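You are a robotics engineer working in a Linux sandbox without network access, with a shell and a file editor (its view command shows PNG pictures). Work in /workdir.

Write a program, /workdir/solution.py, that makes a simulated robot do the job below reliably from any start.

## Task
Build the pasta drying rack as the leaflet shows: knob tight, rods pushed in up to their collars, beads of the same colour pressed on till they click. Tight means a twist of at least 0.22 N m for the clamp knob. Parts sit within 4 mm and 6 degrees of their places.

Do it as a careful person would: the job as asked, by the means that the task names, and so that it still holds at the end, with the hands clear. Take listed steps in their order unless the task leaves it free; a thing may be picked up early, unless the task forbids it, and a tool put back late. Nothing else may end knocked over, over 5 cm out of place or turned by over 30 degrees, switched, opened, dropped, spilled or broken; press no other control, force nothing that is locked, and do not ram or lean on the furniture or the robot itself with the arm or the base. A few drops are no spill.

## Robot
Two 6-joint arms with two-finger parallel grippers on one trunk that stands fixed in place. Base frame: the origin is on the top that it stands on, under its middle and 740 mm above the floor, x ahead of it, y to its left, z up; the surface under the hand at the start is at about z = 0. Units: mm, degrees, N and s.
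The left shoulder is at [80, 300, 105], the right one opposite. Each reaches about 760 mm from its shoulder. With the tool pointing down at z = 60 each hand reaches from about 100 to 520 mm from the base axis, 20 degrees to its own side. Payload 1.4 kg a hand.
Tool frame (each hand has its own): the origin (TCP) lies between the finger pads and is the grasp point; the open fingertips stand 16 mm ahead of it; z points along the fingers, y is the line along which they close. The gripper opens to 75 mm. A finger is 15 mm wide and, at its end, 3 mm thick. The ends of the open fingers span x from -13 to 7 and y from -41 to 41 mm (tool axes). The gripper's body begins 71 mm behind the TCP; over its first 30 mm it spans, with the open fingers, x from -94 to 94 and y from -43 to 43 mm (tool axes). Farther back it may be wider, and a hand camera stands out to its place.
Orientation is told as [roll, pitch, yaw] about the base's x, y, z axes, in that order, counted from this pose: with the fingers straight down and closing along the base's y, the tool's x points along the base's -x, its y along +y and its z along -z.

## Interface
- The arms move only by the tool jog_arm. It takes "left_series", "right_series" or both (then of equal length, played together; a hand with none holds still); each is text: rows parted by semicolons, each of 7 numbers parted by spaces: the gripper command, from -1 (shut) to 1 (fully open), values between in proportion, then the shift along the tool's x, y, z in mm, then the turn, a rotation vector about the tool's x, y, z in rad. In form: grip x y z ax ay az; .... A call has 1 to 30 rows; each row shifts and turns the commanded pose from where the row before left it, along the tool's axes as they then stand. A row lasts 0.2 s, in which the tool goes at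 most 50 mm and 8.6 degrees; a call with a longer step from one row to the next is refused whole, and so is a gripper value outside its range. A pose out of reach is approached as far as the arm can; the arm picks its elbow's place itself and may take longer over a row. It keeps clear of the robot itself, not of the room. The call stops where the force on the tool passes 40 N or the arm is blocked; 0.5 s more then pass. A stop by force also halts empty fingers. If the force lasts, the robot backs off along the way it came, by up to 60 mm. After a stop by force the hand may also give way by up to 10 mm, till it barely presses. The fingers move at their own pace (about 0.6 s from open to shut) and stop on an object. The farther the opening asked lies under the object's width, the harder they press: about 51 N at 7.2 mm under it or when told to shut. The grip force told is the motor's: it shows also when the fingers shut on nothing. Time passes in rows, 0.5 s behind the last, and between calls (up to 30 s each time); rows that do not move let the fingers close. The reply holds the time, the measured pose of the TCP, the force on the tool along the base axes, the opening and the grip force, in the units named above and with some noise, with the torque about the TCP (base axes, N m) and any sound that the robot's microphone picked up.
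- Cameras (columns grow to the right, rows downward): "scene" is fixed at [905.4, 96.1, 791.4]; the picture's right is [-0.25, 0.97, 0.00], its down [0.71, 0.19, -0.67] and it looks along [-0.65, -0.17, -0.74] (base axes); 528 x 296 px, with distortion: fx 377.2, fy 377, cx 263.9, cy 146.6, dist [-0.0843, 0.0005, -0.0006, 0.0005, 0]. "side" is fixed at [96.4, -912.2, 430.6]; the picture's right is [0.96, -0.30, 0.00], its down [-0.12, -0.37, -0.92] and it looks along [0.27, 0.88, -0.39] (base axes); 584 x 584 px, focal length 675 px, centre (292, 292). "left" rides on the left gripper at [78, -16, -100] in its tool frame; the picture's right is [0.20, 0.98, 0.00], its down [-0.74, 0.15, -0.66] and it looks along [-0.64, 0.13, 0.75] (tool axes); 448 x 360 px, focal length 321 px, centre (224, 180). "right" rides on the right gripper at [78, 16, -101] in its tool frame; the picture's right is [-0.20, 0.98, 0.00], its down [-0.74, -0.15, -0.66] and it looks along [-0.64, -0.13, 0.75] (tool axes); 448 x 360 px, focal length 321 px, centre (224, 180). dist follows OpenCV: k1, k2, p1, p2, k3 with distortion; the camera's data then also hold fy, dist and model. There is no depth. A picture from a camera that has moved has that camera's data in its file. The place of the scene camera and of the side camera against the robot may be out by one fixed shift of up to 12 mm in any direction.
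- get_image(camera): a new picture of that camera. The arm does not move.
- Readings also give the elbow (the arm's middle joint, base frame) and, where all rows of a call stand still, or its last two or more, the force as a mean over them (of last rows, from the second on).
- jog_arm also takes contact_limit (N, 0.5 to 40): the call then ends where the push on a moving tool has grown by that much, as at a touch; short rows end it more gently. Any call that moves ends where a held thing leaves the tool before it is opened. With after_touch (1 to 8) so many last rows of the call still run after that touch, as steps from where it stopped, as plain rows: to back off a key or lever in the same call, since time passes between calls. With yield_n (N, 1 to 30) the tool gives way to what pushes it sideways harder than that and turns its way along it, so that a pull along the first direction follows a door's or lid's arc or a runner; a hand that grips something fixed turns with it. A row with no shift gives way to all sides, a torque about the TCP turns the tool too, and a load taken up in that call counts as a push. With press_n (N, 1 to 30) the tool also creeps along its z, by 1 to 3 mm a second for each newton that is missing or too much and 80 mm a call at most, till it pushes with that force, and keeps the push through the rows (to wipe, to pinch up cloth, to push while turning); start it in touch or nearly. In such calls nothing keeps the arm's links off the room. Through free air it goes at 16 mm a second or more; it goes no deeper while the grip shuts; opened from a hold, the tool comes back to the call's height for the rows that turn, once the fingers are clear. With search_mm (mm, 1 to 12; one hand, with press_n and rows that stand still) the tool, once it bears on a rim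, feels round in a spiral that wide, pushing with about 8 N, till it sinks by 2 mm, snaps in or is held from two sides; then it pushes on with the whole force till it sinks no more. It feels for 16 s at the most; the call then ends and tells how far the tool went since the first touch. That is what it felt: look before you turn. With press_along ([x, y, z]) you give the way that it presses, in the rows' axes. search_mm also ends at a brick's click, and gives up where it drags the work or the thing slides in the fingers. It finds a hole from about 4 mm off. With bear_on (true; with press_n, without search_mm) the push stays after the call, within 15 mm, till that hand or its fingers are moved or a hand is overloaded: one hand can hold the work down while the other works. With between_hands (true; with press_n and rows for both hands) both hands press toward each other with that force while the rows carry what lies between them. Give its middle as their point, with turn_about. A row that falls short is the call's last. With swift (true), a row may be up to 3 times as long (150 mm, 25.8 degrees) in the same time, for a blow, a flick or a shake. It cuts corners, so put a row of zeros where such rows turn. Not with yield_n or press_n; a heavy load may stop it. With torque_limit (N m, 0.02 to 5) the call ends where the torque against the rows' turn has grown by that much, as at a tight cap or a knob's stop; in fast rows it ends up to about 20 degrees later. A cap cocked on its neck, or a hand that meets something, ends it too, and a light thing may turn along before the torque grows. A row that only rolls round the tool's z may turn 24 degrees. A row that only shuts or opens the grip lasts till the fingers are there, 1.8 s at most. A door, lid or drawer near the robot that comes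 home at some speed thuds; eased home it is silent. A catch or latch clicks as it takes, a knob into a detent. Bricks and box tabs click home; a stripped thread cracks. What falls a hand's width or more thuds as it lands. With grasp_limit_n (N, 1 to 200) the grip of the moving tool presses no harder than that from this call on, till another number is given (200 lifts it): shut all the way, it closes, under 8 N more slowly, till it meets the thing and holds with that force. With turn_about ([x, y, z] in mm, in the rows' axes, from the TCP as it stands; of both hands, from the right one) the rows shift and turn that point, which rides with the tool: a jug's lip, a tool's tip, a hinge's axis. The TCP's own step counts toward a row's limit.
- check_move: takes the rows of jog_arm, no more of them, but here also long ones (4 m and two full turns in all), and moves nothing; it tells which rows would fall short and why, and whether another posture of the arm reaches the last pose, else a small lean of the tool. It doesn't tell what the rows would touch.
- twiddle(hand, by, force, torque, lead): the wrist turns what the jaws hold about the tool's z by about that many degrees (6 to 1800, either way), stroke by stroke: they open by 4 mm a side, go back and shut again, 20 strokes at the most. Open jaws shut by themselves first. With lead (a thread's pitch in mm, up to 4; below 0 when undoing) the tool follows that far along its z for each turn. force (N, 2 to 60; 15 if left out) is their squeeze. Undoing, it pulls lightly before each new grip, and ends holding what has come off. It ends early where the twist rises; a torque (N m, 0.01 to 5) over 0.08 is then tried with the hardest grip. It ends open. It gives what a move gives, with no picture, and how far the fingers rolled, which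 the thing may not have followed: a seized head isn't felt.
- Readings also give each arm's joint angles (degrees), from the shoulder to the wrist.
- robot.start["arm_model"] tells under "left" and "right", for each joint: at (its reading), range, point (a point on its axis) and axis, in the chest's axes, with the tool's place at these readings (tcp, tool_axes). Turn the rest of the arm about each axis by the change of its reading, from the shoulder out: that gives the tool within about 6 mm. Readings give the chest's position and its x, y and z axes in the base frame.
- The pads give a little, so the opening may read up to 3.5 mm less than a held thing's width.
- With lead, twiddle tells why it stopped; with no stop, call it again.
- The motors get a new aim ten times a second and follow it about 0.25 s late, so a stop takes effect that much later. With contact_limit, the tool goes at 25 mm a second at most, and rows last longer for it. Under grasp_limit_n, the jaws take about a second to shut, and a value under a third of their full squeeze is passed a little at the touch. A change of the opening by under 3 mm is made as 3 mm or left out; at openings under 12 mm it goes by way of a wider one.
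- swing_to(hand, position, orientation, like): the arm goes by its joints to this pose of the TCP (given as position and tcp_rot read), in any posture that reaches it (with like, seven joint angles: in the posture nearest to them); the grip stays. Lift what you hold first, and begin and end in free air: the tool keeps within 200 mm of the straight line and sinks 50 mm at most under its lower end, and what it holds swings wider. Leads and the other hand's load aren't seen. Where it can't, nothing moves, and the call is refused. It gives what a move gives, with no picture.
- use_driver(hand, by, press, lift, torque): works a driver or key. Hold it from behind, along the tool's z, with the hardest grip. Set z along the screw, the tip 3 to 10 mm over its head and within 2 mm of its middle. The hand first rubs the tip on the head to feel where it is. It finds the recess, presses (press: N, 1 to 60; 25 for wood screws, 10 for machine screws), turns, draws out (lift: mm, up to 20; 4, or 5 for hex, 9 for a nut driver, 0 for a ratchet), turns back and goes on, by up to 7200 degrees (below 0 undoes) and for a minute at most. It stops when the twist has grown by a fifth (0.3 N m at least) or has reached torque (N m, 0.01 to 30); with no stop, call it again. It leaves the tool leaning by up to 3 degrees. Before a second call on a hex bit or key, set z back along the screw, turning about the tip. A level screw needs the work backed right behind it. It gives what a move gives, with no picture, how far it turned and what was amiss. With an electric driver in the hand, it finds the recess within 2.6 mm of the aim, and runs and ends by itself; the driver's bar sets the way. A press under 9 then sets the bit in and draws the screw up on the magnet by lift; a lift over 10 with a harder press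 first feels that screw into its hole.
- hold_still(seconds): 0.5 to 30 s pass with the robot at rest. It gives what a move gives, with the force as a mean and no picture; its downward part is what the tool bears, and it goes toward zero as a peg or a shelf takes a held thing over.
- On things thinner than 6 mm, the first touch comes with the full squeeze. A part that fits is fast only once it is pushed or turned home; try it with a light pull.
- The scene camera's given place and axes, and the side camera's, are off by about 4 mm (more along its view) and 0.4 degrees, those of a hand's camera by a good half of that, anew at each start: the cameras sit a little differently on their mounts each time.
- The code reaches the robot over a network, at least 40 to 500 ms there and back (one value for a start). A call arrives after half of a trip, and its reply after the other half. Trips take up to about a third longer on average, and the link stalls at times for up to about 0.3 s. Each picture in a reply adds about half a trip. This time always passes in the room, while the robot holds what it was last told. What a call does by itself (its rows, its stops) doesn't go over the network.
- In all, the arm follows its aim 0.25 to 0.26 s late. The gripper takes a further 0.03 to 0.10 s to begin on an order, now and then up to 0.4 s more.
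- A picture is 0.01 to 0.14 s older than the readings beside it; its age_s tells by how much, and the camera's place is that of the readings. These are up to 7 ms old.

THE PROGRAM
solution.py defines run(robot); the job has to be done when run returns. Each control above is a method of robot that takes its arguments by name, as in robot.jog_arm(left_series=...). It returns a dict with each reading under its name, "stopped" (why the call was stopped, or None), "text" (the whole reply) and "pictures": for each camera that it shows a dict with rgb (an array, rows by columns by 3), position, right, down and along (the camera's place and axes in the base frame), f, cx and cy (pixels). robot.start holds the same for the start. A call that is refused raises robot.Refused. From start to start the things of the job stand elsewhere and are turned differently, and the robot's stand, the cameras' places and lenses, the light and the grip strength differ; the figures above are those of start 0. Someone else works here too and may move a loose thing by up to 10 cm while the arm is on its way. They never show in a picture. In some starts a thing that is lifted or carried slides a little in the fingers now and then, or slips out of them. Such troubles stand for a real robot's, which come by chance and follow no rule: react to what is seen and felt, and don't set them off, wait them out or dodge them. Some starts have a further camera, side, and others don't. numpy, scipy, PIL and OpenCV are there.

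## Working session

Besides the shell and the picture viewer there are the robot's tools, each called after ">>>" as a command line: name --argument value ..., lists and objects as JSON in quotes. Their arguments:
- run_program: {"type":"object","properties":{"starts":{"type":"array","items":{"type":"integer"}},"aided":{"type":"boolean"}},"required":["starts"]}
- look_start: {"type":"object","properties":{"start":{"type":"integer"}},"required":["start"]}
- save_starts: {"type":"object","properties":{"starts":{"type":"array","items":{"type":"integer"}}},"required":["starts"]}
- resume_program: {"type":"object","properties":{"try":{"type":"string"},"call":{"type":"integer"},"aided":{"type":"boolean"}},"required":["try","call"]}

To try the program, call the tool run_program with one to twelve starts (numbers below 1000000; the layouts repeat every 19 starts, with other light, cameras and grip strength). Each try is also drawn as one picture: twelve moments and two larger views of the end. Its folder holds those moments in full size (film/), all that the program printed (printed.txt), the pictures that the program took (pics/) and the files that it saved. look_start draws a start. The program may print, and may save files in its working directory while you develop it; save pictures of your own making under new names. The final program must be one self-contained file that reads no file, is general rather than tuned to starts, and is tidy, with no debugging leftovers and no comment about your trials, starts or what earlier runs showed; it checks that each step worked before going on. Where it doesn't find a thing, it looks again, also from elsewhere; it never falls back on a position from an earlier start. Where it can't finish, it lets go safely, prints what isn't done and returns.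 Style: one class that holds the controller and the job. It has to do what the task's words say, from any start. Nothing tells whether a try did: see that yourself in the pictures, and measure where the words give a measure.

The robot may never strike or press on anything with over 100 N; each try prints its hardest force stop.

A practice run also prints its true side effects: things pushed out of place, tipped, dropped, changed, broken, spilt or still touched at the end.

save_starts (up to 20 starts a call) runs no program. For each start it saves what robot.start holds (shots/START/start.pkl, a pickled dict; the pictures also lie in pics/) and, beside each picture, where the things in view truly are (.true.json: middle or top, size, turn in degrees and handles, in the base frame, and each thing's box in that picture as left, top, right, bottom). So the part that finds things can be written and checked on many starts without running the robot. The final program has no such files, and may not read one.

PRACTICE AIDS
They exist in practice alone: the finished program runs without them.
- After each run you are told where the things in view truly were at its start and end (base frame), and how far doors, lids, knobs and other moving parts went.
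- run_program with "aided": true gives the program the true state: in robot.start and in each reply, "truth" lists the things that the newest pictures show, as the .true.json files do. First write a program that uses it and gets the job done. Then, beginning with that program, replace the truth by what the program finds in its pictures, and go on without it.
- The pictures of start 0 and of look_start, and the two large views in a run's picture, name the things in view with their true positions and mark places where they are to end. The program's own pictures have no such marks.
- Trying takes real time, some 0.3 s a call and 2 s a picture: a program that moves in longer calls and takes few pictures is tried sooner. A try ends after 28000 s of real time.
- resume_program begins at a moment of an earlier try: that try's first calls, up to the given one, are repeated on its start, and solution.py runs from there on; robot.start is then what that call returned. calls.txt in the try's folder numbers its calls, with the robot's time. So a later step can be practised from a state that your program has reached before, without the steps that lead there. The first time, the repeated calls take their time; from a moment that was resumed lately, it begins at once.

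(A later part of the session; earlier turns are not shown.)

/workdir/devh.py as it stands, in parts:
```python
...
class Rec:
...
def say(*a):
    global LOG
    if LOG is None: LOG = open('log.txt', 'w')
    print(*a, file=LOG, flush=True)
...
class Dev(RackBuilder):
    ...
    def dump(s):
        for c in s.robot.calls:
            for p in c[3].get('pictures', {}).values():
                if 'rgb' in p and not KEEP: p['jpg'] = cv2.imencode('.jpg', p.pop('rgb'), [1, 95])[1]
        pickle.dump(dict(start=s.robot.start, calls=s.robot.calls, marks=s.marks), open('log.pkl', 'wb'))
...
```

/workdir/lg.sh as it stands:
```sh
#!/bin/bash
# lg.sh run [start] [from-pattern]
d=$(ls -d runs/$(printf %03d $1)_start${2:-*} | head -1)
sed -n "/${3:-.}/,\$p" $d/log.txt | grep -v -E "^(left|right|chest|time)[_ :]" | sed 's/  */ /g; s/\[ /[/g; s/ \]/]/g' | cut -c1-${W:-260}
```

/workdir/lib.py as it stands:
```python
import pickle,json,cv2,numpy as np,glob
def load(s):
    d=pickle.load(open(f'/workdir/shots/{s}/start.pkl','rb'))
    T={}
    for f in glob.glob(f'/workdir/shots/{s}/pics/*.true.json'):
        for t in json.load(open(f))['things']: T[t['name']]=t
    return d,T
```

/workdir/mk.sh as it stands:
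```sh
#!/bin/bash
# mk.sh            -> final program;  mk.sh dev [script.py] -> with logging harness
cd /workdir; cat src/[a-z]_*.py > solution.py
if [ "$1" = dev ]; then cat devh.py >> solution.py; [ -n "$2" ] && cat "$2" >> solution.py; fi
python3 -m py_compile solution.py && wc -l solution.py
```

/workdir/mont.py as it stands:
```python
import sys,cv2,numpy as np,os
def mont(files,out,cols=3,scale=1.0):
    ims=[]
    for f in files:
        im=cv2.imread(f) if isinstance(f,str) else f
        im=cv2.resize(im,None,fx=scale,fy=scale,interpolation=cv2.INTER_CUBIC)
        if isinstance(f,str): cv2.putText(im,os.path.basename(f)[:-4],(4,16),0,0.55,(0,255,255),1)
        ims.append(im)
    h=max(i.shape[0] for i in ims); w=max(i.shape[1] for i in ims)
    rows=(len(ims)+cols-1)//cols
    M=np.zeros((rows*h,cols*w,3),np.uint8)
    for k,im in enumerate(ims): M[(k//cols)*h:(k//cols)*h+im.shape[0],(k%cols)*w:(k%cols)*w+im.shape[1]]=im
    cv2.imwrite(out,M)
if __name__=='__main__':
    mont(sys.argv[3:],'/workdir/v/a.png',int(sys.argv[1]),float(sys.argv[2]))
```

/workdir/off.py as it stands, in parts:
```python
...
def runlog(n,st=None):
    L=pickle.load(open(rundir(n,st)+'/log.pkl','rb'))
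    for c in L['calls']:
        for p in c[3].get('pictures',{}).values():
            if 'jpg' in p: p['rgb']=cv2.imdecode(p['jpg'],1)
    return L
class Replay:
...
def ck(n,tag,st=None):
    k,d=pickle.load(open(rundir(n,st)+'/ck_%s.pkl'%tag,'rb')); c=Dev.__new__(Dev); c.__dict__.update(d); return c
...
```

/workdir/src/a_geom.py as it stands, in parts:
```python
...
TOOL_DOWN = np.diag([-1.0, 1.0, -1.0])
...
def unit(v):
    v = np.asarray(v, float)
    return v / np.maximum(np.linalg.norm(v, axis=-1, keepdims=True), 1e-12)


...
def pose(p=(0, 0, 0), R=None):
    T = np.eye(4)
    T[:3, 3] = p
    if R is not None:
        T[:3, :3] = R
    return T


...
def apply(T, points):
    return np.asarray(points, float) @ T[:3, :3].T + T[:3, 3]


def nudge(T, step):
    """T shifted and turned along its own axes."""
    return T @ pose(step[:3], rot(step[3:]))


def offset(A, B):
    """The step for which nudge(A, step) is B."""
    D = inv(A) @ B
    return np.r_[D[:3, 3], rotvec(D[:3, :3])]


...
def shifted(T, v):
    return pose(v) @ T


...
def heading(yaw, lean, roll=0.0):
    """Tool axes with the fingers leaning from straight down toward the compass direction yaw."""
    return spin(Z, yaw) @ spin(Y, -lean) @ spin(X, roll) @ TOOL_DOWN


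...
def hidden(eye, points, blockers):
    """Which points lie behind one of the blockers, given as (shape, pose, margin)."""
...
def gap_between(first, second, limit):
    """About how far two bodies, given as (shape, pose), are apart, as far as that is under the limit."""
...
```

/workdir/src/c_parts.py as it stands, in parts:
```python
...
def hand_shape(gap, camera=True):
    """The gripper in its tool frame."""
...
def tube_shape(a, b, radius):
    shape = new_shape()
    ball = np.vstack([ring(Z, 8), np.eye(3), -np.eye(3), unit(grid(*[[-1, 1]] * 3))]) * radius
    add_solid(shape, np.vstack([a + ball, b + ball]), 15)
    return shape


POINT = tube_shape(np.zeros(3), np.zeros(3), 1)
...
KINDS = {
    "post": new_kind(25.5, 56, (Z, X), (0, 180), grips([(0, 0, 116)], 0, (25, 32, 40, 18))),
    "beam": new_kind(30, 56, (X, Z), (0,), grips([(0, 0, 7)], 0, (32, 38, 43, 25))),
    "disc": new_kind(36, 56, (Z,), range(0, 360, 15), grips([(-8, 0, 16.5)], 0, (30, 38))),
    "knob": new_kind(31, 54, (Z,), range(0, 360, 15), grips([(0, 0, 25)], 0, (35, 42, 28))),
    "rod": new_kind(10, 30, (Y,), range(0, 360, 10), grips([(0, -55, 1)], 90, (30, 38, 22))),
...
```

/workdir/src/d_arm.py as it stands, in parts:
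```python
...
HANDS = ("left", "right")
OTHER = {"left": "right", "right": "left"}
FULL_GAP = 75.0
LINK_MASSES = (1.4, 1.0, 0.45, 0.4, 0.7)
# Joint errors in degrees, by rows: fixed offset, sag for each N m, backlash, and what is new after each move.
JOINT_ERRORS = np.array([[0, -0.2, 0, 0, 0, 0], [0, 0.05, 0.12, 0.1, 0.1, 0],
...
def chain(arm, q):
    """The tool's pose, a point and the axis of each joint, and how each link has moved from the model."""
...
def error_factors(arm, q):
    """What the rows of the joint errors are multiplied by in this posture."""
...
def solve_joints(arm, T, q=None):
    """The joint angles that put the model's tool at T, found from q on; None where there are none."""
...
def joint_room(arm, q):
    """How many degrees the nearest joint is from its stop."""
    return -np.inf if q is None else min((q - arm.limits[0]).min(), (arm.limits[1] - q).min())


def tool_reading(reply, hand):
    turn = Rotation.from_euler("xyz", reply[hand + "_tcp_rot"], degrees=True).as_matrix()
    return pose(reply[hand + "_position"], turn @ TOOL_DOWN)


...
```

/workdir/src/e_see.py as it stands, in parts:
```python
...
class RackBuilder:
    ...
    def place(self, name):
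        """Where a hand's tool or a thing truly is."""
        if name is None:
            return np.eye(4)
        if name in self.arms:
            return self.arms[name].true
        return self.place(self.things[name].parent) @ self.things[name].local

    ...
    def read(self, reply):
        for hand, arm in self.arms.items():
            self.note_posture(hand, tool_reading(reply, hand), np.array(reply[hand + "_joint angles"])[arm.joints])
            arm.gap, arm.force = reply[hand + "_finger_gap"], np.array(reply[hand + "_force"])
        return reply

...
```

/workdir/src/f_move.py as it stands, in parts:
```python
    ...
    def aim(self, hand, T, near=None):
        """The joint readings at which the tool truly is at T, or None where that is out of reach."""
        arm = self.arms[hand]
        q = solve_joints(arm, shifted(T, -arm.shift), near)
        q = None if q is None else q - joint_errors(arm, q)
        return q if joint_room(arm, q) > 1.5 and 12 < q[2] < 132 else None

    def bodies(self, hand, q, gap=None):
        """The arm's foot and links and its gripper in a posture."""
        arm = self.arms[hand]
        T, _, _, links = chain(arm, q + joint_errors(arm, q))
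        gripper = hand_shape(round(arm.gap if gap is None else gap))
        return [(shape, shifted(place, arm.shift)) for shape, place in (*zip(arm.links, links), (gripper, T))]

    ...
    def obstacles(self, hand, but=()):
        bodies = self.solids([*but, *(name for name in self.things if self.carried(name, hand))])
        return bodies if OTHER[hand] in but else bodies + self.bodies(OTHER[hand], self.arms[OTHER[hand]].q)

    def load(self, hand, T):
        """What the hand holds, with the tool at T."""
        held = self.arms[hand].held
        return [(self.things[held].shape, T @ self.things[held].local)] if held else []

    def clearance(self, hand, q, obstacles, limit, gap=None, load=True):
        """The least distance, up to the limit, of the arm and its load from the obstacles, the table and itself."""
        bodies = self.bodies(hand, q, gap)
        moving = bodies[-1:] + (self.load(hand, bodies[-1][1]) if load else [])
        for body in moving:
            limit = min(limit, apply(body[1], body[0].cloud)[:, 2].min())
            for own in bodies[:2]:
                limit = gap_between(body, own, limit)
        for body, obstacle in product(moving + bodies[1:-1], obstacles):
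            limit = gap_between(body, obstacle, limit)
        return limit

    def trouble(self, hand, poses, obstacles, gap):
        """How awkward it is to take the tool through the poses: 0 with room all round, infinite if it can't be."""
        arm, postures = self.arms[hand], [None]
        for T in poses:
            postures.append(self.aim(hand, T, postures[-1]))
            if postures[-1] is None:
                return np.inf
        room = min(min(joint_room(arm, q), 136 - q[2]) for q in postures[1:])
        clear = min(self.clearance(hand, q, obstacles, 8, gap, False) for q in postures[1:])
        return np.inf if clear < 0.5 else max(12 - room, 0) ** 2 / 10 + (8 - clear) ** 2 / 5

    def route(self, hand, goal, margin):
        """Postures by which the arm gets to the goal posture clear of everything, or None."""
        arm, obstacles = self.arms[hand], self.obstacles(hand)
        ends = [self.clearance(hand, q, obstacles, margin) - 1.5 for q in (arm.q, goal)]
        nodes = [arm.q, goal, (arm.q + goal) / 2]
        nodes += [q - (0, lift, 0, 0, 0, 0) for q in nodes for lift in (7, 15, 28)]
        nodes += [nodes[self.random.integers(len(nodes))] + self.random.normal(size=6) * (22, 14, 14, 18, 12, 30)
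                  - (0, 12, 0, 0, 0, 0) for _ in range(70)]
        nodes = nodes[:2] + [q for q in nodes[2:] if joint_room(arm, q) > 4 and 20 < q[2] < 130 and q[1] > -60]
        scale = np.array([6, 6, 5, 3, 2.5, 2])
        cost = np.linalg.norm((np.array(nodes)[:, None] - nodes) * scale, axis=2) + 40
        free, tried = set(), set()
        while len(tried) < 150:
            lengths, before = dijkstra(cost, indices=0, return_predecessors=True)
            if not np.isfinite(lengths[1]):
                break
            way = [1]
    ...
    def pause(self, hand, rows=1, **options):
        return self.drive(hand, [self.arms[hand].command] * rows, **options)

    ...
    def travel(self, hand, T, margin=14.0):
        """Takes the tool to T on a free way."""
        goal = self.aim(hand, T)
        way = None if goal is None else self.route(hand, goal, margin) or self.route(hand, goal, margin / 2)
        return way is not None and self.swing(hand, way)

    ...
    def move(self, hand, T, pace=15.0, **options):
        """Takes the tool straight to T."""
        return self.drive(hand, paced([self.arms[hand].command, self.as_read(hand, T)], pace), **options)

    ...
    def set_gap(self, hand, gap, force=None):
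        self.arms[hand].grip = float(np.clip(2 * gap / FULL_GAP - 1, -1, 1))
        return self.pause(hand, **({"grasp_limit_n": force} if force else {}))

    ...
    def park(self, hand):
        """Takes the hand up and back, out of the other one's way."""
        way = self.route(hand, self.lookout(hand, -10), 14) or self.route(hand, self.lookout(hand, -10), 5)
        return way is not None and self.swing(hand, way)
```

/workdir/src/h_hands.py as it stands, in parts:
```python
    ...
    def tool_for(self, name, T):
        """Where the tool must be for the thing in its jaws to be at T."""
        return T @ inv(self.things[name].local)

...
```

View /workdir/start0/pics/000_scene.png

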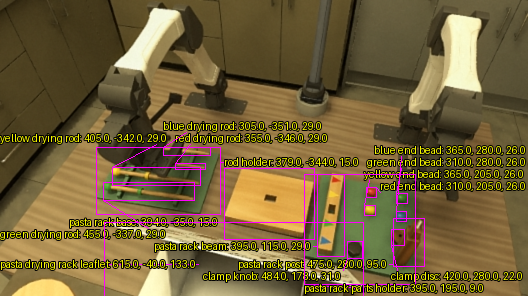

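```bash
cd /workdir && cat > t24.py <<'E'
from off import *
c=ck(13,'beam_up',5)
hand='right'; name='beam'; goal=c.place('post')@pose((0,0,145+29))
q=c.aim(hand,c.tool_for(name,goal)); extra=c.bodies(hand,q)+[(c.things[name].shape,goal)]
h='left'; arm=c.arms[h]; points=apply(c.place('post'),[(0,0,150),(0,0,175)]); middle=points.mean(0); mount=c.things[h+' camera'].local
sight=unit((0,(125-180)/321,1)); obstacles=c.obstacles(h)+extra
blockers=[(*body,0) for body in obstacles if gap_between(body,(POINT,pose(middle)),12)>=12]
for toward in (-50,-70,-90,-110):
  for lean in (25,35,45,55):
    for d in (200,240,280):
        R=heading(toward,lean); T=pose(middle-R@apply(mount,d*sight),R); q=c.aim(h,T)
        print(toward,lean,d,T[:3,3].round(), None if q is None else (q.round(), round(c.clearance(h,q,obstacles,30)), hidden((T@mount)[:3,3],points,blockers).mean()))
E
python3 t24.py; cat runs/013_start5/printed.txt | tail -30; ls runs/013_start5
```

```text
-50 25 200 [280.   1. 224.] (array([55., 13., 68., 74., 94.,  4.]), -32, np.float64(0.0))
-50 25 240 [256.  23. 246.] (array([56.,  8., 69., 79., 94.,  5.]), -33, np.float64(0.0))
-50 25 280 [232.  46. 269.] (array([57.,  3., 68., 84., 95.,  6.]), -28, np.float64(0.0))
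-50 35 200 [274.   7. 214.] (array([55., -0., 88., 57., 95.,  4.]), -31, np.float64(0.0))
-50 35 240 [248.  32. 231.] (array([57., -6., 90., 61., 96.,  5.]), -32, np.float64(0.0))
-50 35 280 [222.  58. 247.] (array([ 59., -12.,  91.,  66.,  97.,   7.]), -32, np.float64(0.0))
-50 45 200 [270.  13. 203.] (array([ 56., -11., 105.,  41.,  96.,   4.]), -29, np.float64(0.0))
-50 45 240 [242.  40. 213.] (array([ 58., -18., 109.,  45.,  97.,   5.]), -32, np.float64(0.0))
-50 45 280 [214.  67. 223.] (array([ 60., -25., 111.,  51.,  99.,   7.]), -25, np.float64(0.0))
-50 55 200 [267.  16. 192.] (array([ 57., -20., 121.,  24.,  97.,   3.]), -30, np.float64(0.0))
-50 55 240 [238.  44. 195.] (array([ 59., -29., 125.,  29.,  99.,   5.]), -31, np.float64(0.0))
-50 55 280 [210.  72. 198.] (array([ 62., -37., 128.,  35., 102.,   7.]), -16, np.float64(0.0))
-70 25 200 [295.  10. 224.] (array([ 50.,  14.,  66.,  76.,  83., -19.]), -34, np.float64(1.0))
-70 25 240 [280.  39. 246.] (array([ 49.,   9.,  67.,  81.,  83., -20.]), -31, np.float64(1.0))
-70 25 280 [264.  69. 269.] (array([ 47.,   5.,  66.,  86.,  82., -21.]), -32, np.float64(1.0))
-70 35 200 [292.  18. 214.] (array([ 48.,   2.,  86.,  59.,  79., -19.]), -32, np.float64(0.5))
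-70 35 240 [275.  51. 231.] (array([ 46.,  -5.,  88.,  64.,  78., -21.]), -31, np.float64(0.5))
-70 35 280 [259.  84. 247.] (array([ 43., -10.,  89.,  69.,  77., -23.]), -36, np.float64(0.5))
-70 45 200 [289.  25. 203.] (array([ 45.,  -9., 103.,  43.,  74., -19.]), -31, np.float64(0.5))
-70 45 240 [272.  60. 213.] (array([ 42., -16., 106.,  48.,  72., -21.]), -34, np.float64(0.5))
-70 45 280 [255.  94. 223.] (array([ 38., -22., 108.,  54.,  70., -24.]), -32, np.float64(0.5))
-70 55 200 [287.  29. 192.] (array([ 42., -17., 118.,  27.,  69., -17.]), -36, np.float64(0.0))
-70 55 240 [270.  65. 195.] (array([ 38., -25., 122.,  32.,  66., -20.]), -32, np.float64(0.0))
-70 55 280 [253. 101. 198.] (array([ 33., -32., 125.,  39.,  62., -24.]), -36, np.float64(0.0))
-90 25 200 [311.  14. 224.] (array([ 46.,  19.,  58.,  83.,  75., -41.]), -36, np.float64(1.0))
-90 25 240 [307.  47. 246.] None
-90 25 280 [303.  80. 269.] None
-90 35 200 [311.  23. 214.] (array([ 42.,   9.,  77.,  69.,  66., -43.]), -31, np.float64(1.0))
-90 35 240 [307.  59. 231.] (array([ 37.,   5.,  77.,  75.,  65., -48.]), -31, np.float64(1.0))
-90 35 280 [303.  95. 247.] (array([ 32.,   2.,  76.,  82.,  63., -53.]), -32, np.float64(1.0))
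-90 45 200 [311.  30. 203.] (array([ 37.,   1.,  92.,  56.,  57., -44.]), -34, np.float64(1.0))
-90 45 240 [307.  68. 213.] (array([ 31.,  -3.,  93.,  62.,  55., -50.]), -30, np.float64(1.0))
-90 45 280 [303. 107. 223.] (array([ 25.,  -5.,  92.,  70.,  52., -58.]), -33, np.float64(1.0))
-90 55 200 [311.  35. 192.] (array([ 32.,  -5., 105.,  42.,  48., -43.]), -35, np.float64(1.0))
-90 55 240 [307.  74. 195.] (array([ 26.,  -8., 107.,  50.,  44., -50.]), -33, np.float64(1.0))
-90 55 280 [303. 114. 198.] (array([ 18., -10., 106.,  60.,  41., -61.]), -32, np.float64(1.0))
-110 25 200 [328.  12. 224.] None
-110 25 240 [336.  44. 246.] None
-110 25 280 [343.  76. 269.] None
-110 35 200 [331.  20. 214.] None
-110 35 240 [340.  55. 231.] None
-110 35 280 [349.  91. 247.] None
-110 45 200 [334.  27. 203.] (array([ 33.,  18.,  70.,  79.,  48., -72.]), -8, np.float64(0.5))
-110 45 240 [343.  64. 213.] None
-110 45 280 [353. 102. 223.] None
-110 55 200 [336.  31. 192.] (array([ 28.,  15.,  80.,  73.,  38., -76.]), -10, np.float64(0.5))
-110 55 240 [345.  70. 195.] (array([ 22.,  16.,  78.,  83.,  37., -87.]), -20, np.float64(0.5))
-110 55 280 [355. 109. 198.] None
Traceback (most recent call last):
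  File "solution.py", line 1458, in run
    try: script(c)
         ~~~~~~^^^
  File "solution.py", line 1492, in script
    hand,local=mount(c,name,target,pose((0,0,z)),depth,tip,over,see)
               ~~~~~^^^^^^^^^^^^^^^^^^^^^^^^^^^^^^^^^^^^^^^^^^^^^^^^
  File "solution.py", line 1469, in mount
    say('grasp',hand,grasp[:3,3],angle(grasp[:3,2],-Z))
                     ~~~~~^^^^^^
TypeError: 'NoneType' object is not subscriptable

calls 98 pics 14 cpu 5
calls.txt
ck_beam_done.pkl
ck_beam_in.pkl
ck_beam_over.pkl
ck_beam_up.pkl
film
film.png
log.pkl
log.txt
pics
printed.txt
solution.py
```

```bash
cd /workdir && cat > t25.py <<'E'
from off import *
import re
rows={h:[] for h in HANDS}
for run in (10,11,12,13):
    L=runlog(run,5); c=ck(12,'survey',5)
    cmd={h:None for h in HANDS}
    if run in (10,):
        pass
    prev=L['start']
    for n,k,kw,r in L['calls']:
        if k!='jog_arm': continue
        for h in HANDS:
            if h+'_series' not in kw: continue
            arm=c.arms[h]; rd=tool_reading(r,h)
            if cmd[h] is not None:
                for row in kw[h+'_series'].split(';'): cmd[h]=nudge(cmd[h],np.array(row.split()[1:],float))
            if r['stopped']: cmd[h]=None
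            if 'press_n' in kw: cmd[h]=None
            if cmd[h] is not None:
                q0=np.array(r[h+'_joint angles'])[arm.joints]; q=solve_joints(arm,rd,q0); qc=solve_joints(arm,cmd[h],q0)
                T,pts,ax,_=chain(arm,q); F=np.array(r[h+'_force']); M=np.array(r[h+'_moment'])
                tau=(np.cross(T[:3,3]-pts,F)*ax).sum(1)/1000+ax@M
                rows[h].append(np.r_[run,n,qc-q,tau,error_factors(arm,q)[1]])
        if n==L['calls'][0][0]: pass
    print(run,L['calls'][0][0],len(L['calls']))
    # seed commands from checkpoint
E
cat > t25.py <<'E'
from off import *
rows=[]
for run,st,seed in ((9,0,None),(9,23,None),(13,5,(12,'post_done'))):
    L=runlog(run,st)
    c=ck(*seed,5) if seed else Dev(Rec(Replay(L)))
    cmd={h:c.arms[h].command for h in HANDS}
    for n,k,kw,r in L['calls']:
        if k!='jog_arm': continue
        for h in HANDS:
            if h+'_series' not in kw: continue
            arm=c.arms[h]; rd=tool_reading(r,h)
            for row in kw[h+'_series'].split(';'): cmd[h]=nudge(cmd[h],np.array(row.split()[1:],float))
            if r['stopped']: cmd[h]=rd; continue
            q0=np.array(r[h+'_joint angles'])[arm.joints]; q=solve_joints(arm,rd,q0); qc=solve_joints(arm,cmd[h],q0)
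            T,pts,ax,_=chain(arm,q); F=np.array(r[h+'_force']); M=np.array(r[h+'_moment'])
            tau=(np.cross(T[:3,3]-pts,F)*ax).sum(1)/1000+ax@M
            rows.append(np.r_[qc-q,tau,error_factors(arm,q)[1]])
            if run==13: print(n,h[0],(qc-q).round(2),tau.round(2))
R=np.array(rows)
for j in range(6):
    A=np.c_[np.radians(R[:,j]),R[:,12+j],np.ones(len(R))]; x=np.linalg.lstsq(A,R[:,6+j],rcond=None)[0]
    print(j,x,'res',np.std(A@x-R[:,6+j]).round(3),'sd tau',R[:,6+j].std().round(2),'dq',R[:,j].mean().round(2),R[:,j].std().round(2))
E
python3 t25.py; grep -n "" runs/012_start5/calls.txt | head -3; python3 - <<'E'
import pickle
L=pickle.load(open('/workdir/runs/013_start5/log.pkl','rb'))
for c in L['calls']:
    if c[0]==91: print(c[3]['text'])
E
```

```text
66 l [-0.32 -0.04 -0.07  0.51 -0.35 -0.22] [ 0.27 -0.05 -0.79 -0.52 -0.25  0.13]
67 r [-0.1  -0.18  0.21  0.   -0.1  -0.24] [-0.   -0.02  0.14  0.17 -0.01  0.02]
68 r [ 0.24  0.71 -0.69  0.3   0.41  0.33] [ 0.04 -0.06 -0.58 -0.59 -0.03  0.  ]
70 r [-0.13  0.01  1.09 -0.87 -0.08 -0.45] [ 0.   -0.52 -0.56 -0.29 -0.01  0.07]
72 r [-0.12  0.13  0.83 -0.81 -0.14 -0.28] [ 0.07 -0.57 -1.16 -0.83  0.04  0.1 ]
73 r [-0.05  0.16  0.55 -0.47 -0.32 -0.38] [ 0.08  0.12 -0.05 -0.11 -0.02  0.05]
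74 r [-0.02  0.05  0.35 -0.33 -0.5  -0.27] [-0.38  0.49  1.62  1.38  0.12 -0.16]
75 r [ 0.07 -0.09  0.48 -0.13 -0.14 -0.2 ] [ 0.6  -0.94 -1.81 -1.32 -0.1   0.18]
76 r [ 0.07 -0.1   0.37 -0.03 -0.13  0.14] [-0.47  0.53  2.06  1.79  0.13 -0.26]
77 r [-0.01 -0.59 -0.42  0.01  0.01 -0.01] [ 0.15  1.04  0.81  0.25 -0.13 -0.01]
80 r [-0.25 -0.5  -0.07  0.07 -0.25 -0.07] [ 0.08 -0.21 -0.37 -0.26  0.    0.05]
83 r [-0.24 -0.66  0.11 -0.6  -0.39 -0.07] [-0.09 -0.42 -0.74 -0.43  0.1   0.04]
86 r [-0.21 -0.71 -0.14 -0.69 -0.07 -0.06] [ 0.25  0.55  0.32 -0.06 -0.15  0.07]
87 r [-0.33 -0.77 -0.02 -0.87  0.11 -0.05] [ 0.14  0.61 -0.38 -0.76 -0.14  0.05]
88 r [-0.19 -0.69 -0.09 -0.84  0.17 -0.14] [ 0.65  0.83  0.48 -0.05 -0.36  0.04]
94 r [-0.02  0.04 -0.06 -0.18 -0.06 -0.14] [ 0.08 -0.04  0.23  0.22 -0.06  0.01]
95 r [-0.06  0.05 -0.13 -0.11 -0.03 -0.08] [ 0.2   0.14  0.54  0.41 -0.13 -0.01]
96 r [ 0.1  -0.7   0.01  0.08  0.17  0.16] [-0.55  1.04  1.38  0.57  0.13 -0.13]
0 [-17.72   0.     0.02] res 0.196 sd tau 0.21 dq -0.06 0.26
1 [-24.8    0.01  -0.05] res 0.371 sd tau 0.4 dq -0.12 0.31
2 [-13.36   0.41  -2.29] res 0.786 sd tau 0.8 dq 0.09 0.34
3 [15.88  0.07 -0.07] res 0.552 sd tau 0.56 dq -0.1 0.34
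4 [ 5.55 -0.07 -0.03] res 0.127 sd tau 0.13 dq -0.06 0.24
5 [   -5.41 -2485.8     -0.  ] res 0.077 sd tau 0.08 dq -0.06 0.3
1:1 2.7 s jog_arm
2:2 4.8 s jog_arm
3:3 7.4 s jog_arm
time: 147.9
left_position: [248.2, 333.6, 203.5]
left_tcp_rot: [0.3, -11.2, 9.9]
left_force: [0.9, 0.4, 0.5]
left_moment: [-0.01, 0.01, 0.01]
left_finger_gap: 56.4
left_finger_force: 0.1
left_joint angles: [-9.8, -15.1, 0.0, 98.5, 85.4, 90.4, 0.1]
left_elbow: [12.0, 291.9, 360.1]
right_position: [316.0, -31.0, 183.5]
right_tcp_rot: [5.5, -34.1, 6.6]
right_force: [-0.4, 0.0, 2.6]
right_moment: [-0.06, 0.06, 0.0]
right_finger_gap: 29.7
right_finger_force: 50.6
right_joint angles: [50.7, 2.9, 0.0, 91.5, 56.1, 108.7, 37.5]
right_elbow: [80.9, -274.0, 368.9]
right joints allow a turn about the tool's z of: [80.0, -160.0]
chest position: [0.0, -0.1, 104.9]
chest axes: [[1.0, 0.0, 0.0], [0.0, 1.0, 0.0], [0.0, 0.0, 1.0]]
stopped in row 9 (right hand): the force on the tool changed by as much as was asked; the commanded pose now lies on the row's line, as far along as the tool got
```

```bash
cd /workdir && cat > ex8.py <<'E'
RESUME='/workdir/runs/012_start5/ck_post_done.pkl'
def script(c):
    c.park('left'); h='right'; a=c.arms[h]; c.set_gap(h,0); D=[]
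    for p,yaw,lean,roll in (((300,-170),25,35,0),((420,-160),60,30,0),((240,-170),-30,25,0)):
        R=heading(yaw,lean,roll); T=pose(np.array([*p,0])-16*R[:,2],R)
        assert c.travel(h,shifted(T,40*Z))
        for z in (5,0,-5,-10,-15,-20,-25,-15,-5,10):
            r=c.move(h,shifted(T,z*Z),5); r=c.pause(h,3)
            qc=solve_joints(a,a.command,a.q); P,pts,ax,_=chain(a,a.q); F=np.array(r[h+'_force']); M=np.array(r[h+'_moment'])
            tau=(np.cross(P[:3,3]-pts,F)*ax).sum(1)/1000+ax@M
            say('   Z',z,'dq',qc-a.q,'tau',tau,'F',F); D.append(np.r_[qc-a.q,tau])
        c.move(h,shifted(T,40*Z))
    np.save('D.npy',D)
E
./mk.sh dev ex8.py
```

```text
1475 solution.py
```

>>> resume_program --try "012_start5" --call 65 --aided true

```text
start 5: the program ran to its end; ended at 117 s after 2 calls; force stops 0; side effects: none; picture: runs/014_start5/film.png
truly, at the start (base frame, mm): pasta rack base middle [312.0, -37.0, 15.0], turned -83.0 degrees; pasta rack post middle [413.0, 276.0, 95.0], turned -90.0 degrees; pasta rack beam middle [332.0, 112.0, 29.0], turned -90.0 degrees; clamp disc middle [358.0, 276.0, 22.0], turned -90.0 degrees; red drying rod middle [316.0, -284.0, 29.0], turned 2.0 degrees; yellow drying rod middle [366.0, -283.0, 29.0], turned 2.0 degrees; green drying rod middle [416.0, -281.0, 29.0], turned 2.0 degrees; blue drying rod middle [266.0, -286.0, 29.0], turned 2.0 degrees; clamp knob middle [349.0, 204.0, 31.0], turned -55.0 degrees; red end bead middle [248.0, 202.0, 26.0], turned 159.0 degrees; yellow end bead middle [303.0, 202.0, 26.0], turned 159.0 degrees; green end bead middle [248.0, 277.0, 26.0], turned 159.0 degrees; blue end bead middle [303.0, 277.0, 26.0], turned 159.0 degrees; rod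 holder middle [340.0, -284.0, 15.0], turned -88.0 degrees; pasta rack parts holder middle [332.0, 192.0, 9.0], turned -90.0 degrees; pasta drying rack leaflet middle [565.0, -40.0, 133.0], turned -90.0 degrees
truly, at the end (base frame, mm): pasta rack base middle [312.0, -37.0, 15.0], turned -83.0 degrees; pasta rack post middle [312.0, -37.0, 99.0], turned -84.0 degrees; pasta rack beam middle [332.0, 112.0, 29.0], turned -90.0 degrees; clamp disc middle [358.0, 276.0, 22.0], turned -90.0 degrees; red drying rod middle [316.0, -284.0, 29.0], turned 2.0 degrees; yellow drying rod middle [366.0, -283.0, 29.0], turned 2.0 degrees; green drying rod middle [416.0, -281.0, 29.0], turned 2.0 degrees; blue drying rod middle [266.0, -286.0, 29.0], turned 2.0 degrees; clamp knob middle [349.0, 204.0, 31.0], turned -55.0 degrees; red end bead middle [248.0, 202.0, 26.0], turned 159.0 degrees; yellow end bead middle [303.0, 202.0, 26.0], turned 159.0 degrees; green end bead middle [248.0, 277.0, 26.0], turned 159.0 degrees; blue end bead middle [303.0, 277.0, 26.0], turned 159.0 degrees; rod holder middle [340.0, -284.0, 15.0], turned -88.0 degrees; pasta rack parts holder middle [332.0, 192.0, 9.0], turned -90.0 degrees; pasta drying rack leaflet middle [565.0, -40.0, 133.0], turned -90.0 degrees
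Traceback (most recent call last):
  File "solution.py", line 1458, in run
    try: script(c)
         ~~~~~~^^^
  File "solution.py", line 1468, in script
    assert c.travel(h,shifted(T,40*Z))
           ~~~~~~~~^^^^^^^^^^^^^^^^^^^
AssertionError

calls 67 pics 0 cpu 1
```

```bash
cd /workdir && sed -i 's/for p,yaw,lean,roll in .*/for p,yaw,lean,roll in (((250,-90,30),25,35,0),((385,-85,30),70,30,0),((170,-110,0),10,25,0)):/; s/np.array(\[\*p,0\])/np.array(p)/' ex8.py && ./mk.sh dev ex8.py
```

```text
1475 solution.py
```

>>> resume_program --try "012_start5" --call 65 --aided true

```text
start 5: the program ran to its end; ended at 117 s after 2 calls; force stops 0; side effects: none; picture: runs/015_start5/film.png
truly, at the start (base frame, mm): pasta rack base middle [312.0, -37.0, 15.0], turned -83.0 degrees; pasta rack post middle [413.0, 276.0, 95.0], turned -90.0 degrees; pasta rack beam middle [332.0, 112.0, 29.0], turned -90.0 degrees; clamp disc middle [358.0, 276.0, 22.0], turned -90.0 degrees; red drying rod middle [316.0, -284.0, 29.0], turned 2.0 degrees; yellow drying rod middle [366.0, -283.0, 29.0], turned 2.0 degrees; green drying rod middle [416.0, -281.0, 29.0], turned 2.0 degrees; blue drying rod middle [266.0, -286.0, 29.0], turned 2.0 degrees; clamp knob middle [349.0, 204.0, 31.0], turned -55.0 degrees; red end bead middle [248.0, 202.0, 26.0], turned 159.0 degrees; yellow end bead middle [303.0, 202.0, 26.0], turned 159.0 degrees; green end bead middle [248.0, 277.0, 26.0], turned 159.0 degrees; blue end bead middle [303.0, 277.0, 26.0], turned 159.0 degrees; rod holder middle [340.0, -284.0, 15.0], turned -88.0 degrees; pasta rack parts holder middle [332.0, 192.0, 9.0], turned -90.0 degrees; pasta drying rack leaflet middle [565.0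, -40.0, 133.0], turned -90.0 degrees
truly, at the end (base frame, mm): pasta rack base middle [312.0, -37.0, 15.0], turned -83.0 degrees; pasta rack post middle [312.0, -37.0, 99.0], turned -84.0 degrees; pasta rack beam middle [332.0, 112.0, 29.0], turned -90.0 degrees; clamp disc middle [358.0, 276.0, 22.0], turned -90.0 degrees; red drying rod middle [316.0, -284.0, 29.0], turned 2.0 degrees; yellow drying rod middle [366.0, -283.0, 29.0], turned 2.0 degrees; green drying rod middle [416.0, -281.0, 29.0], turned 2.0 degrees; blue drying rod middle [266.0, -286.0, 29.0], turned 2.0 degrees; clamp knob middle [349.0, 204.0, 31.0], turned -55.0 degrees; red end bead middle [248.0, 202.0, 26.0], turned 159.0 degrees; yellow end bead middle [303.0, 202.0, 26.0], turned 159.0 degrees; green end bead middle [248.0, 277.0, 26.0], turned 159.0 degrees; blue end bead middle [303.0, 277.0, 26.0], turned 159.0 degrees; rod holder middle [340.0, -284.0, 15.0], turned -88.0 degrees; pasta rack parts holder middle [332.0, 192.0, 9.0], turned -90.0 degrees; pasta drying rack leaflet middle [565.0, -40.0, 133.0], turned -90.0 degrees
Traceback (most recent call last):
  File "solution.py", line 1458, in run
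    try: script(c)
         ~~~~~~^^^
  File "solution.py", line 1468, in script
    assert c.travel(h,shifted(T,40*Z))
           ~~~~~~~~^^^^^^^^^^^^^^^^^^^
AssertionError

calls 67 pics 0 cpu 1
```

```bash
cd /workdir && ./lg.sh 15 | grep -E "Z|3r d|Err" | cut -c1-150; python3 - <<'E'
import numpy as np
D=np.load('/workdir/runs/015_start5/D.npy')
for j in range(6):
    A=np.c_[np.radians(D[:,j]),np.ones(len(D))]; x=np.linalg.lstsq(A,D[:,6+j],rcond=None)[0]; print(j,x.round(2),np.std(A@x-D[:,6+j]).round(2))
E
```

```text
 assert c.travel(h,shifted(T,40*Z))
AssertionErrorTraceback (most recent call last):
  File "<stdin>", line 2, in <module>
    fid = stack.enter_context(open(os.fspath(file), "rb"))
                              ~~~~^^^^^^^^^^^^^^^^^^^^^^^
FileNotFoundError: [Errno 2] No such file or directory: '/workdir/runs/015_start5/D.npy'
```

```bash
cd /workdir && cat > mock.py <<'E'
# kinematic stand-in for the robot, to test the planning offline
from off import *
class Fake:
    Refused=RuntimeError
    def __init__(s,c): s.c=c; s.n=0; s.t=0; s.truth={}; s.calls=[]
    def reply(s):
        r=dict(stopped=None,text='',time=s.t,pictures={})
        for h,a in s.c.arms.items():
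            q=np.zeros(7); q[a.joints]=a.q; T=a.reading
            r.update({h+'_position':T[:3,3],h+'_tcp_rot':Rotation.from_matrix(T[:3,:3]@TOOL_DOWN).as_euler('xyz',degrees=True),h+'_joint angles':q,h+'_finger_gap':a.gap,h+'_force':np.zeros(3),h+'_moment':[0,0,0],h+'_finger_force':0})
        return r
    def jog_arm(s,**k):
        s.n+=1; r=s.reply()
        for h,a in s.c.arms.items():
            if h+'_series' not in k: continue
            T=a.command; q=a.q
            for row in k[h+'_series'].split(';'):
                v=np.array(row.split(),float); T=nudge(T,v[1:]); q2=solve_joints(a,T,q); s.t+=.2
                if q2 is None or joint_room(a,q2)<0: r['text']='out of reach'; T=chain(a,q)[0]; break
                q=q2
            Q=np.zeros(7); Q[a.joints]=q; gap=(v[0]+1)/2*FULL_GAP
            for n,t in s.c.things.items():
                kind=KINDS.get(n.split()[-1])
                if kind and t.local is not None and gap<kind.width and gap_between((t.shape,s.c.place(n)),(tube_shape(np.zeros(3),12*Z,3),s.c.place(h)),5)<3: gap=kind.width
            r.update({h+'_position':T[:3,3],h+'_tcp_rot':Rotation.from_matrix(T[:3,:3]@TOOL_DOWN).as_euler('xyz',degrees=True),h+'_joint angles':Q,h+'_finger_gap':gap})
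        s.t+=.5; return r
def mock(c):
    c.robot=Fake(c); c.marks={}; return c
E
cat > t26.py <<'E'
from mock import *
c=mock(ck(12,'post_done',5))
c.park('left'); h='right'; a=c.arms[h]; c.set_gap(h,0)
for p,yaw,lean,roll in (((250,-90,30),25,35,0),((385,-85,30),70,30,0),((170,-110,0),10,25,0)):
    R=heading(yaw,lean,roll); T=shifted(pose(np.array(p)-16*R[:,2],R),40*Z); q=c.aim(h,T); print(q, solve_joints(a,T))
    if q is not None: print(c.clearance(h,q,c.obstacles(h),30))
E
python3 t26.py
```

```text
#1 t4 l 15r  d[-41.1 370.1  48.6] at[248.5 331.7 205.7] e[0. 0. 0.] F[0. 0. 0.] M[0, 0, 0] gap56.0/0 
#2 t4 r 1r  d[-1.3 -0.1  0.2] at[ 275.2 -179.8  159.2] e[0. 0. 0.] F[0. 0. 0.] M[0, 0, 0] gap0.0/0 
None [ 54.78 -18.65 133.23  34.14 106.55  25.11]
[ 27.64  10.41 104.04  41.01  67.75 -38.82] [ 28.31  11.18 103.11  42.38  70.57 -37.65]
18.742527741172463
None [ 68.22 -18.79 136.13  48.86 111.05  55.64]
```

```bash
cd /workdir && cat > ex9.py <<'E'
RESUME='/workdir/runs/012_start5/ck_post_done.pkl'
def script(c):
    c.park('left'); h='right'; a=c.arms[h]; D=[]; rs=np.random.default_rng(1)
    c.park(h)
    for i in range(90):
        goal=np.array([rs.uniform(-10,70),rs.uniform(-60,20),rs.uniform(135,172),rs.uniform(-30,80),rs.uniform(40,140),rs.uniform(-110,110)])
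        if i%3==0: goal[1:4]=rs.uniform(-85,-30),rs.uniform(90,150),rs.uniform(30,86)
        qs=np.linspace(a.q,goal,31)[1:]; P=[a.command]+[chain(a,q)[0] for q in qs]
        rows=';'.join(' '.join('%.5f'%v for v in (0,*offset(x,y))) for x,y in zip(P,P[1:]))
        try: r=c.robot.check_move(right_series=rows); D.append((qs,r['text']))
        except Exception as e: D.append((qs,'EXC '+str(e)))
    pickle.dump(D,open('D.pkl','wb'))
E
./mk.sh dev ex9.py
```

```text
1474 solution.py
```

>>> resume_program --try "012_start5" --call 65 --aided true

```text
start 5: the program ran to its end; ended at 142 s after 92 calls; force stops 0; side effects: none; picture: runs/016_start5/film.png
truly, at the start (base frame, mm): pasta rack base middle [312.0, -37.0, 15.0], turned -83.0 degrees; pasta rack post middle [413.0, 276.0, 95.0], turned -90.0 degrees; pasta rack beam middle [332.0, 112.0, 29.0], turned -90.0 degrees; clamp disc middle [358.0, 276.0, 22.0], turned -90.0 degrees; red drying rod middle [316.0, -284.0, 29.0], turned 2.0 degrees; yellow drying rod middle [366.0, -283.0, 29.0], turned 2.0 degrees; green drying rod middle [416.0, -281.0, 29.0], turned 2.0 degrees; blue drying rod middle [266.0, -286.0, 29.0], turned 2.0 degrees; clamp knob middle [349.0, 204.0, 31.0], turned -55.0 degrees; red end bead middle [248.0, 202.0, 26.0], turned 159.0 degrees; yellow end bead middle [303.0, 202.0, 26.0], turned 159.0 degrees; green end bead middle [248.0, 277.0, 26.0], turned 159.0 degrees; blue end bead middle [303.0, 277.0, 26.0], turned 159.0 degrees; rod holder middle [340.0, -284.0, 15.0], turned -88.0 degrees; pasta rack parts holder middle [332.0, 192.0, 9.0], turned -90.0 degrees; pasta drying rack leaflet middle [565.0, -40.0, 133.0], turned -90.0 degrees
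truly, at the end (base frame, mm): pasta rack base middle [312.0, -37.0, 15.0], turned -83.0 degrees; pasta rack post middle [312.0, -37.0, 99.0], turned -84.0 degrees; pasta rack beam middle [332.0, 112.0, 29.0], turned -90.0 degrees; clamp disc middle [358.0, 276.0, 22.0], turned -90.0 degrees; red drying rod middle [316.0, -284.0, 29.0], turned 2.0 degrees; yellow drying rod middle [366.0, -283.0, 29.0], turned 2.0 degrees; green drying rod middle [416.0, -281.0, 29.0], turned 2.0 degrees; blue drying rod middle [266.0, -286.0, 29.0], turned 2.0 degrees; clamp knob middle [349.0, 204.0, 31.0], turned -55.0 degrees; red end bead middle [248.0, 202.0, 26.0], turned 159.0 degrees; yellow end bead middle [303.0, 202.0, 26.0], turned 159.0 degrees; green end bead middle [248.0, 277.0, 26.0], turned 159.0 degrees; blue end bead middle [303.0, 277.0, 26.0], turned 159.0 degrees; rod holder middle [340.0, -284.0, 15.0], turned -88.0 degrees; pasta rack parts holder middle [332.0, 192.0, 9.0], turned -90.0 degrees; pasta drying rack leaflet middle [565.0, -40.0, 133.0], turned -90.0 degrees
calls 157 pics 0 cpu 1
```

```bash
cd /workdir && python3 - <<'E'
import pickle
D=pickle.load(open('runs/016_start5/D.pkl','rb'))
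for qs,t in D[:5]: print(qs[-1].round(), t[:700],'\n')
E
```

```text
[ 31. -39. 115.  61.  71. -17.] every row is in reach 

[ -8.   0. 155.   6. 119. -43.] every row is in reach 

[ 26. -49. 150.  -8.  66.  55.] every row is in reach 

[ 12. -70. 100.  84. 112.   9.] every row is in reach 

[ 31. -51. 158.  55. 101.  92.] right hand would fall short: row 25, 26, 27, 28, 29, 30 (row 25: the arm would meet the robot's body; short by 6.0 mm and 2.0 degrees; no clear posture reaches the last pose from here; it does with the tool turned by [-6.0, 13.0, -3.0] degrees about the base axes) 
```

```bash
cd /workdir && cat > t27.py <<'E'
from off import *
import re
D=pickle.load(open('runs/016_start5/D.pkl','rb')); c=ck(12,'post_done',5); a=c.arms['right']
def own(q):
    T,pts,ax,links=chain(a,q); B=list(zip(a.links,links)); g=(hand_shape(56),T)
    return [gap_between(g,B[0],90),gap_between(g,B[1],90),gap_between(B[3],B[0],90),gap_between(B[3],B[1],90),np.hypot(*(T[:2,3]-a.foot[:2])),T[2,3]]
ok=[];bad=[]
for qs,t in D:
    m=re.search(r'\(row (\d+): ([^;]*)',t)
    if not m: ok.append(np.r_[qs[-1],own(qs[-1])])
    else: q=qs[int(m[1])-1]; print(q.round(),np.round(own(q)),m[2])
ok=np.array(ok); print(len(ok)); print(ok[np.argsort(ok[:,6:8].min(1))][:22].round()); print(ok[np.argsort(-ok[:,2])][:10].round())
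E
python3 t27.py
```

```text
[ 24. -45. 148.  60.  99.  76.] [ 31.  26.  90.  90. 146.  56.] the arm would meet the robot's body
[ 59.  10. 152.   0.  41.  32.] [ 40.  73.  90.  90. 253. -19.] the arm would meet the robot's body
[ 36.  -9. 140.  69. 101.  55.] [15. 15. 90. 90. 92. 30.] the arm would meet the robot's body
[ 37. -13. 152.  55.  90. -71.] [ 14.  27.  90.  90. 100. -14.] the arm would meet the robot's body
[ 50. -51. 138.  81.  70.  64.] [ 26.  19.  90.  90. 125. 127.] the arm would meet the robot's body
[ 14. -22. 133.  80.  87.  45.] [ 21.  15.  90.  90. 102.  89.] the arm would meet the robot's body
[ -7. -25. 138.  53.  72. -16.] [ 20.   8.  90.  90. 178.  62.] the arm would meet the robot's body
[ 64. -27. 143.  61.  87. -47.] [ 24.  22.  90.  90. 130.  44.] the arm would meet the robot's body
[ -4. -39. 162.  55. 122. -86.] [  8.  16.  72.  56. 159.  36.] the arm would meet the robot's body
[  3.  12. 139.  54.  72. -30.] [  5.   3.  90.  90. 110. -22.] the arm would meet the robot's body
[  5. -12. 142.  74. 117.  59.] [ 9.  3. 90. 90. 83. 40.] the arm would meet the robot's body
[ -4. -26. 139.  72.  84. -40.] [19. 11. 90. 90. 97. 63.] the arm would meet the robot's body
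[  2. -15. 144.  76. 116. -56.] [ 19.  12.  90.  90. 126.  75.] the arm would meet the robot's body
[  7.  -8. 136.  74. 106. -14.] [ 25.  -7.  90.  90. 104.  64.] the arm would meet the robot's body
[  5.   2. 139.  82.  64.  41.] [ 23.  16.  90.  90. 116.  84.] the arm would meet the robot's body
[ 37.   2. 138.  60. 104.  10.] [ 14.  -4.  90.  90. 115.  10.] the arm would meet the robot's body
[ -6. -44. 150.  41.  61.   4.] [ -0. -11.  90.  90. 190.  78.] the arm would meet the robot's body
[ 34.   3. 136.  81. 105.  46.] [-3.  6. 90. 90. 61. 56.] the arm would meet the robot's body
72
[[  37.    7.  162.   10.   85.  -29.   -2.   55.   81.   55.  124. -104.]
 [  13.  -46.  133.   75.  136.   58.   17.    2.   90.   90.  149.  147.]
 [  -1.  -32.  136.   74.   71.   17.   28.    3.   90.   90.  115.   97.]
 [  29.   18.  146.   52.   84.  -64.   14.   36.   90.   90.   75.  -48.]
 [  48.  -21.  164.   10.   94.  -29.   15.   52.   74.   46.  199.  -37.]
 [  34.  -35.  141.   42.   96.  -17.   26.   16.   90.   90.  210.   83.]
 [  37.  -77.  139.   68.   91.   56.   30.   20.   90.   90.  123.  156.]
 [  33.  -57.  146.   43.  127.  -26.   34.   25.   90.   90.  198.  155.]
 [   5.  -29.  144.   63.   79.  104.   41.   28.   90.   90.  178.   59.]
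 [  40.  -40.  145.   67.   45.   72.   43.   32.   90.   90.  183.  137.]
 [   3.  -25.  151.   40.   78.   39.   36.   33.   90.   90.  175.   14.]
 [  13.  -52.  162.   42.  101. -103.   34.   35.   79.   58.  193.   41.]
 [  -2.  -18.  167.   18.   40.  -63.   39.   52.   68.   37.  180.  -32.]
 [  -8.  -56.  112.   79.   56.  -42.   62.   41.   90.   90.  128.  254.]
 [   0.  -42.  156.   13.  119.   23.   42.   53.   90.   75.  259.   90.]
 [  33.  -39.  146.   31.  120.   38.   47.   43.   90.   90.  240.   96.]
 [  22.  -32.  171.  -11.  101. -102.   55.   45.   43.   25.  282.   50.]
 [   3.  -38.  151.   22.  120.   31.   46.   48.   90.   90.  252.   86.]
 [  36.  -47.  170.  -13.   91.  -78.   57.   47.   46.   29.  290.  111.]
 [  46.  -50.  149.   16.  106.  -10.   53.   50.   90.   90.  266.  157.]
 [  39.  -40.  139.   22.  104.  -26.   70.   56.   90.   90.  285.  176.]
 [  53.  -75.  139.   47.  131.   56.   63.   57.   90.   90.  178.  230.]]
[[  22.  -32.  171.  -11.  101. -102.   55.   45.   43.   25.  282.   50.]
 [  36.  -47.  170.  -13.   91.  -78.   57.   47.   46.   29.  290.  111.]
 [  29.  -22.  167.  -15.   82.    8.   60.   59.   62.   43.  265.   -4.]
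 [  -2.  -18.  167.   18.   40.  -63.   39.   52.   68.   37.  180.  -32.]
 [  12.  -14.  165.   -1.   68.   71.   77.   61.   67.   46.  243.  -16.]
 [  53.  -45.  165.   -9.   48.   78.   80.   68.   68.   50.  272.  153.]
 [  48.  -21.  164.   10.   94.  -29.   15.   52.   74.   46.  199.  -37.]
 [  13.  -52.  162.   42.  101. -103.   34.   35.   79.   58.  193.   41.]
 [  37.    7.  162.   10.   85.  -29.   -2.   55.   81.   55.  124. -104.]
 [  56.   11.  159.   -3.  117.  -63.   76.   81.   82.   69.  225.  -71.]]
```

```bash
cd /workdir && python3 - <<'E'
p='src/f_move.py'; s=open(p).read()
s=s.replace("and 12 < q[2] < 132 else None","and q[2] > 12 else None")
s=s.replace("""        for body in moving:
            limit = min(limit, apply(body[1], body[0].cloud)[:, 2].min())
            for own in bodies[:2]:
                limit = gap_between(body, own, limit)
""","""        for body, guard in zip(moving, (SELF_GUARD, 0)):
            limit = min(limit, apply(body[1], body[0].cloud)[:, 2].min())
            for own in bodies[:2]:
                limit = gap_between(body, own, limit + guard) - guard
""")
s=s.replace("room = min(min(joint_room(arm, q), 136 - q[2]) for q in postures[1:])","room = min(joint_room(arm, q) for q in postures[1:])")
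s=s.replace("20 < q[2] < 130 and","20 < q[2] < 150 and")
open(p,'w').write(s)
p='src/d_arm.py'; s=open(p).read()
s=s.replace("FULL_GAP = 75.0\n","FULL_GAP = 75.0\nSELF_GUARD = 26.0\n")
open(p,'w').write(s)
E
python3 t26.py | tail -6; ./mk.sh dev ex8.py
```

```text
[ 54.83 -19.12 133.34  33.63 104.16  24.57] [ 54.78 -18.65 133.23  34.14 106.55  25.11]
21.542627508232275
[ 27.64  10.41 104.04  41.01  67.75 -38.82] [ 28.31  11.18 103.11  42.38  70.57 -37.65]
18.742527741172463
[ 68.64 -18.91 136.09  48.55 108.48  55.62] [ 68.22 -18.79 136.13  48.86 111.05  55.64]
30.0
1476 solution.py
```

>>> resume_program --try "012_start5" --call 65 --aided true

```text
start 5: the program ran to its end; ended at 223 s after 68 calls; force stops 0; side effects: none; picture: runs/017_start5/film.png
truly, at the start (base frame, mm): pasta rack base middle [312.0, -37.0, 15.0], turned -83.0 degrees; pasta rack post middle [413.0, 276.0, 95.0], turned -90.0 degrees; pasta rack beam middle [332.0, 112.0, 29.0], turned -90.0 degrees; clamp disc middle [358.0, 276.0, 22.0], turned -90.0 degrees; red drying rod middle [316.0, -284.0, 29.0], turned 2.0 degrees; yellow drying rod middle [366.0, -283.0, 29.0], turned 2.0 degrees; green drying rod middle [416.0, -281.0, 29.0], turned 2.0 degrees; blue drying rod middle [266.0, -286.0, 29.0], turned 2.0 degrees; clamp knob middle [349.0, 204.0, 31.0], turned -55.0 degrees; red end bead middle [248.0, 202.0, 26.0], turned 159.0 degrees; yellow end bead middle [303.0, 202.0, 26.0], turned 159.0 degrees; green end bead middle [248.0, 277.0, 26.0], turned 159.0 degrees; blue end bead middle [303.0, 277.0, 26.0], turned 159.0 degrees; rod holder middle [340.0, -284.0, 15.0], turned -88.0 degrees; pasta rack parts holder middle [332.0, 192.0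, 9.0], turned -90.0 degrees; pasta drying rack leaflet middle [565.0, -40.0, 133.0], turned -90.0 degrees
truly, at the end (base frame, mm): pasta rack base middle [313.0, -36.0, 15.0], turned -83.0 degrees; pasta rack post middle [313.0, -36.0, 99.0], turned -84.0 degrees; pasta rack beam middle [332.0, 112.0, 29.0], turned -90.0 degrees; clamp disc middle [358.0, 276.0, 22.0], turned -90.0 degrees; red drying rod middle [316.0, -284.0, 29.0], turned 2.0 degrees; yellow drying rod middle [366.0, -283.0, 29.0], turned 2.0 degrees; green drying rod middle [416.0, -281.0, 29.0], turned 2.0 degrees; blue drying rod middle [266.0, -286.0, 29.0], turned 2.0 degrees; clamp knob middle [349.0, 204.0, 31.0], turned -55.0 degrees; red end bead middle [248.0, 202.0, 26.0], turned 159.0 degrees; yellow end bead middle [303.0, 202.0, 26.0], turned 159.0 degrees; green end bead middle [248.0, 277.0, 26.0], turned 159.0 degrees; blue end bead middle [303.0, 277.0, 26.0], turned 159.0 degrees; rod holder middle [340.0, -284.0, 15.0], turned -88.0 degrees; pasta rack parts holder middle [332.0, 192.0, 9.0], turned -90.0 degrees; pasta drying rack leaflet middle [565.0, -40.0, 133.0], turned -90.0 degrees
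calls 133 pics 0 cpu 2
```

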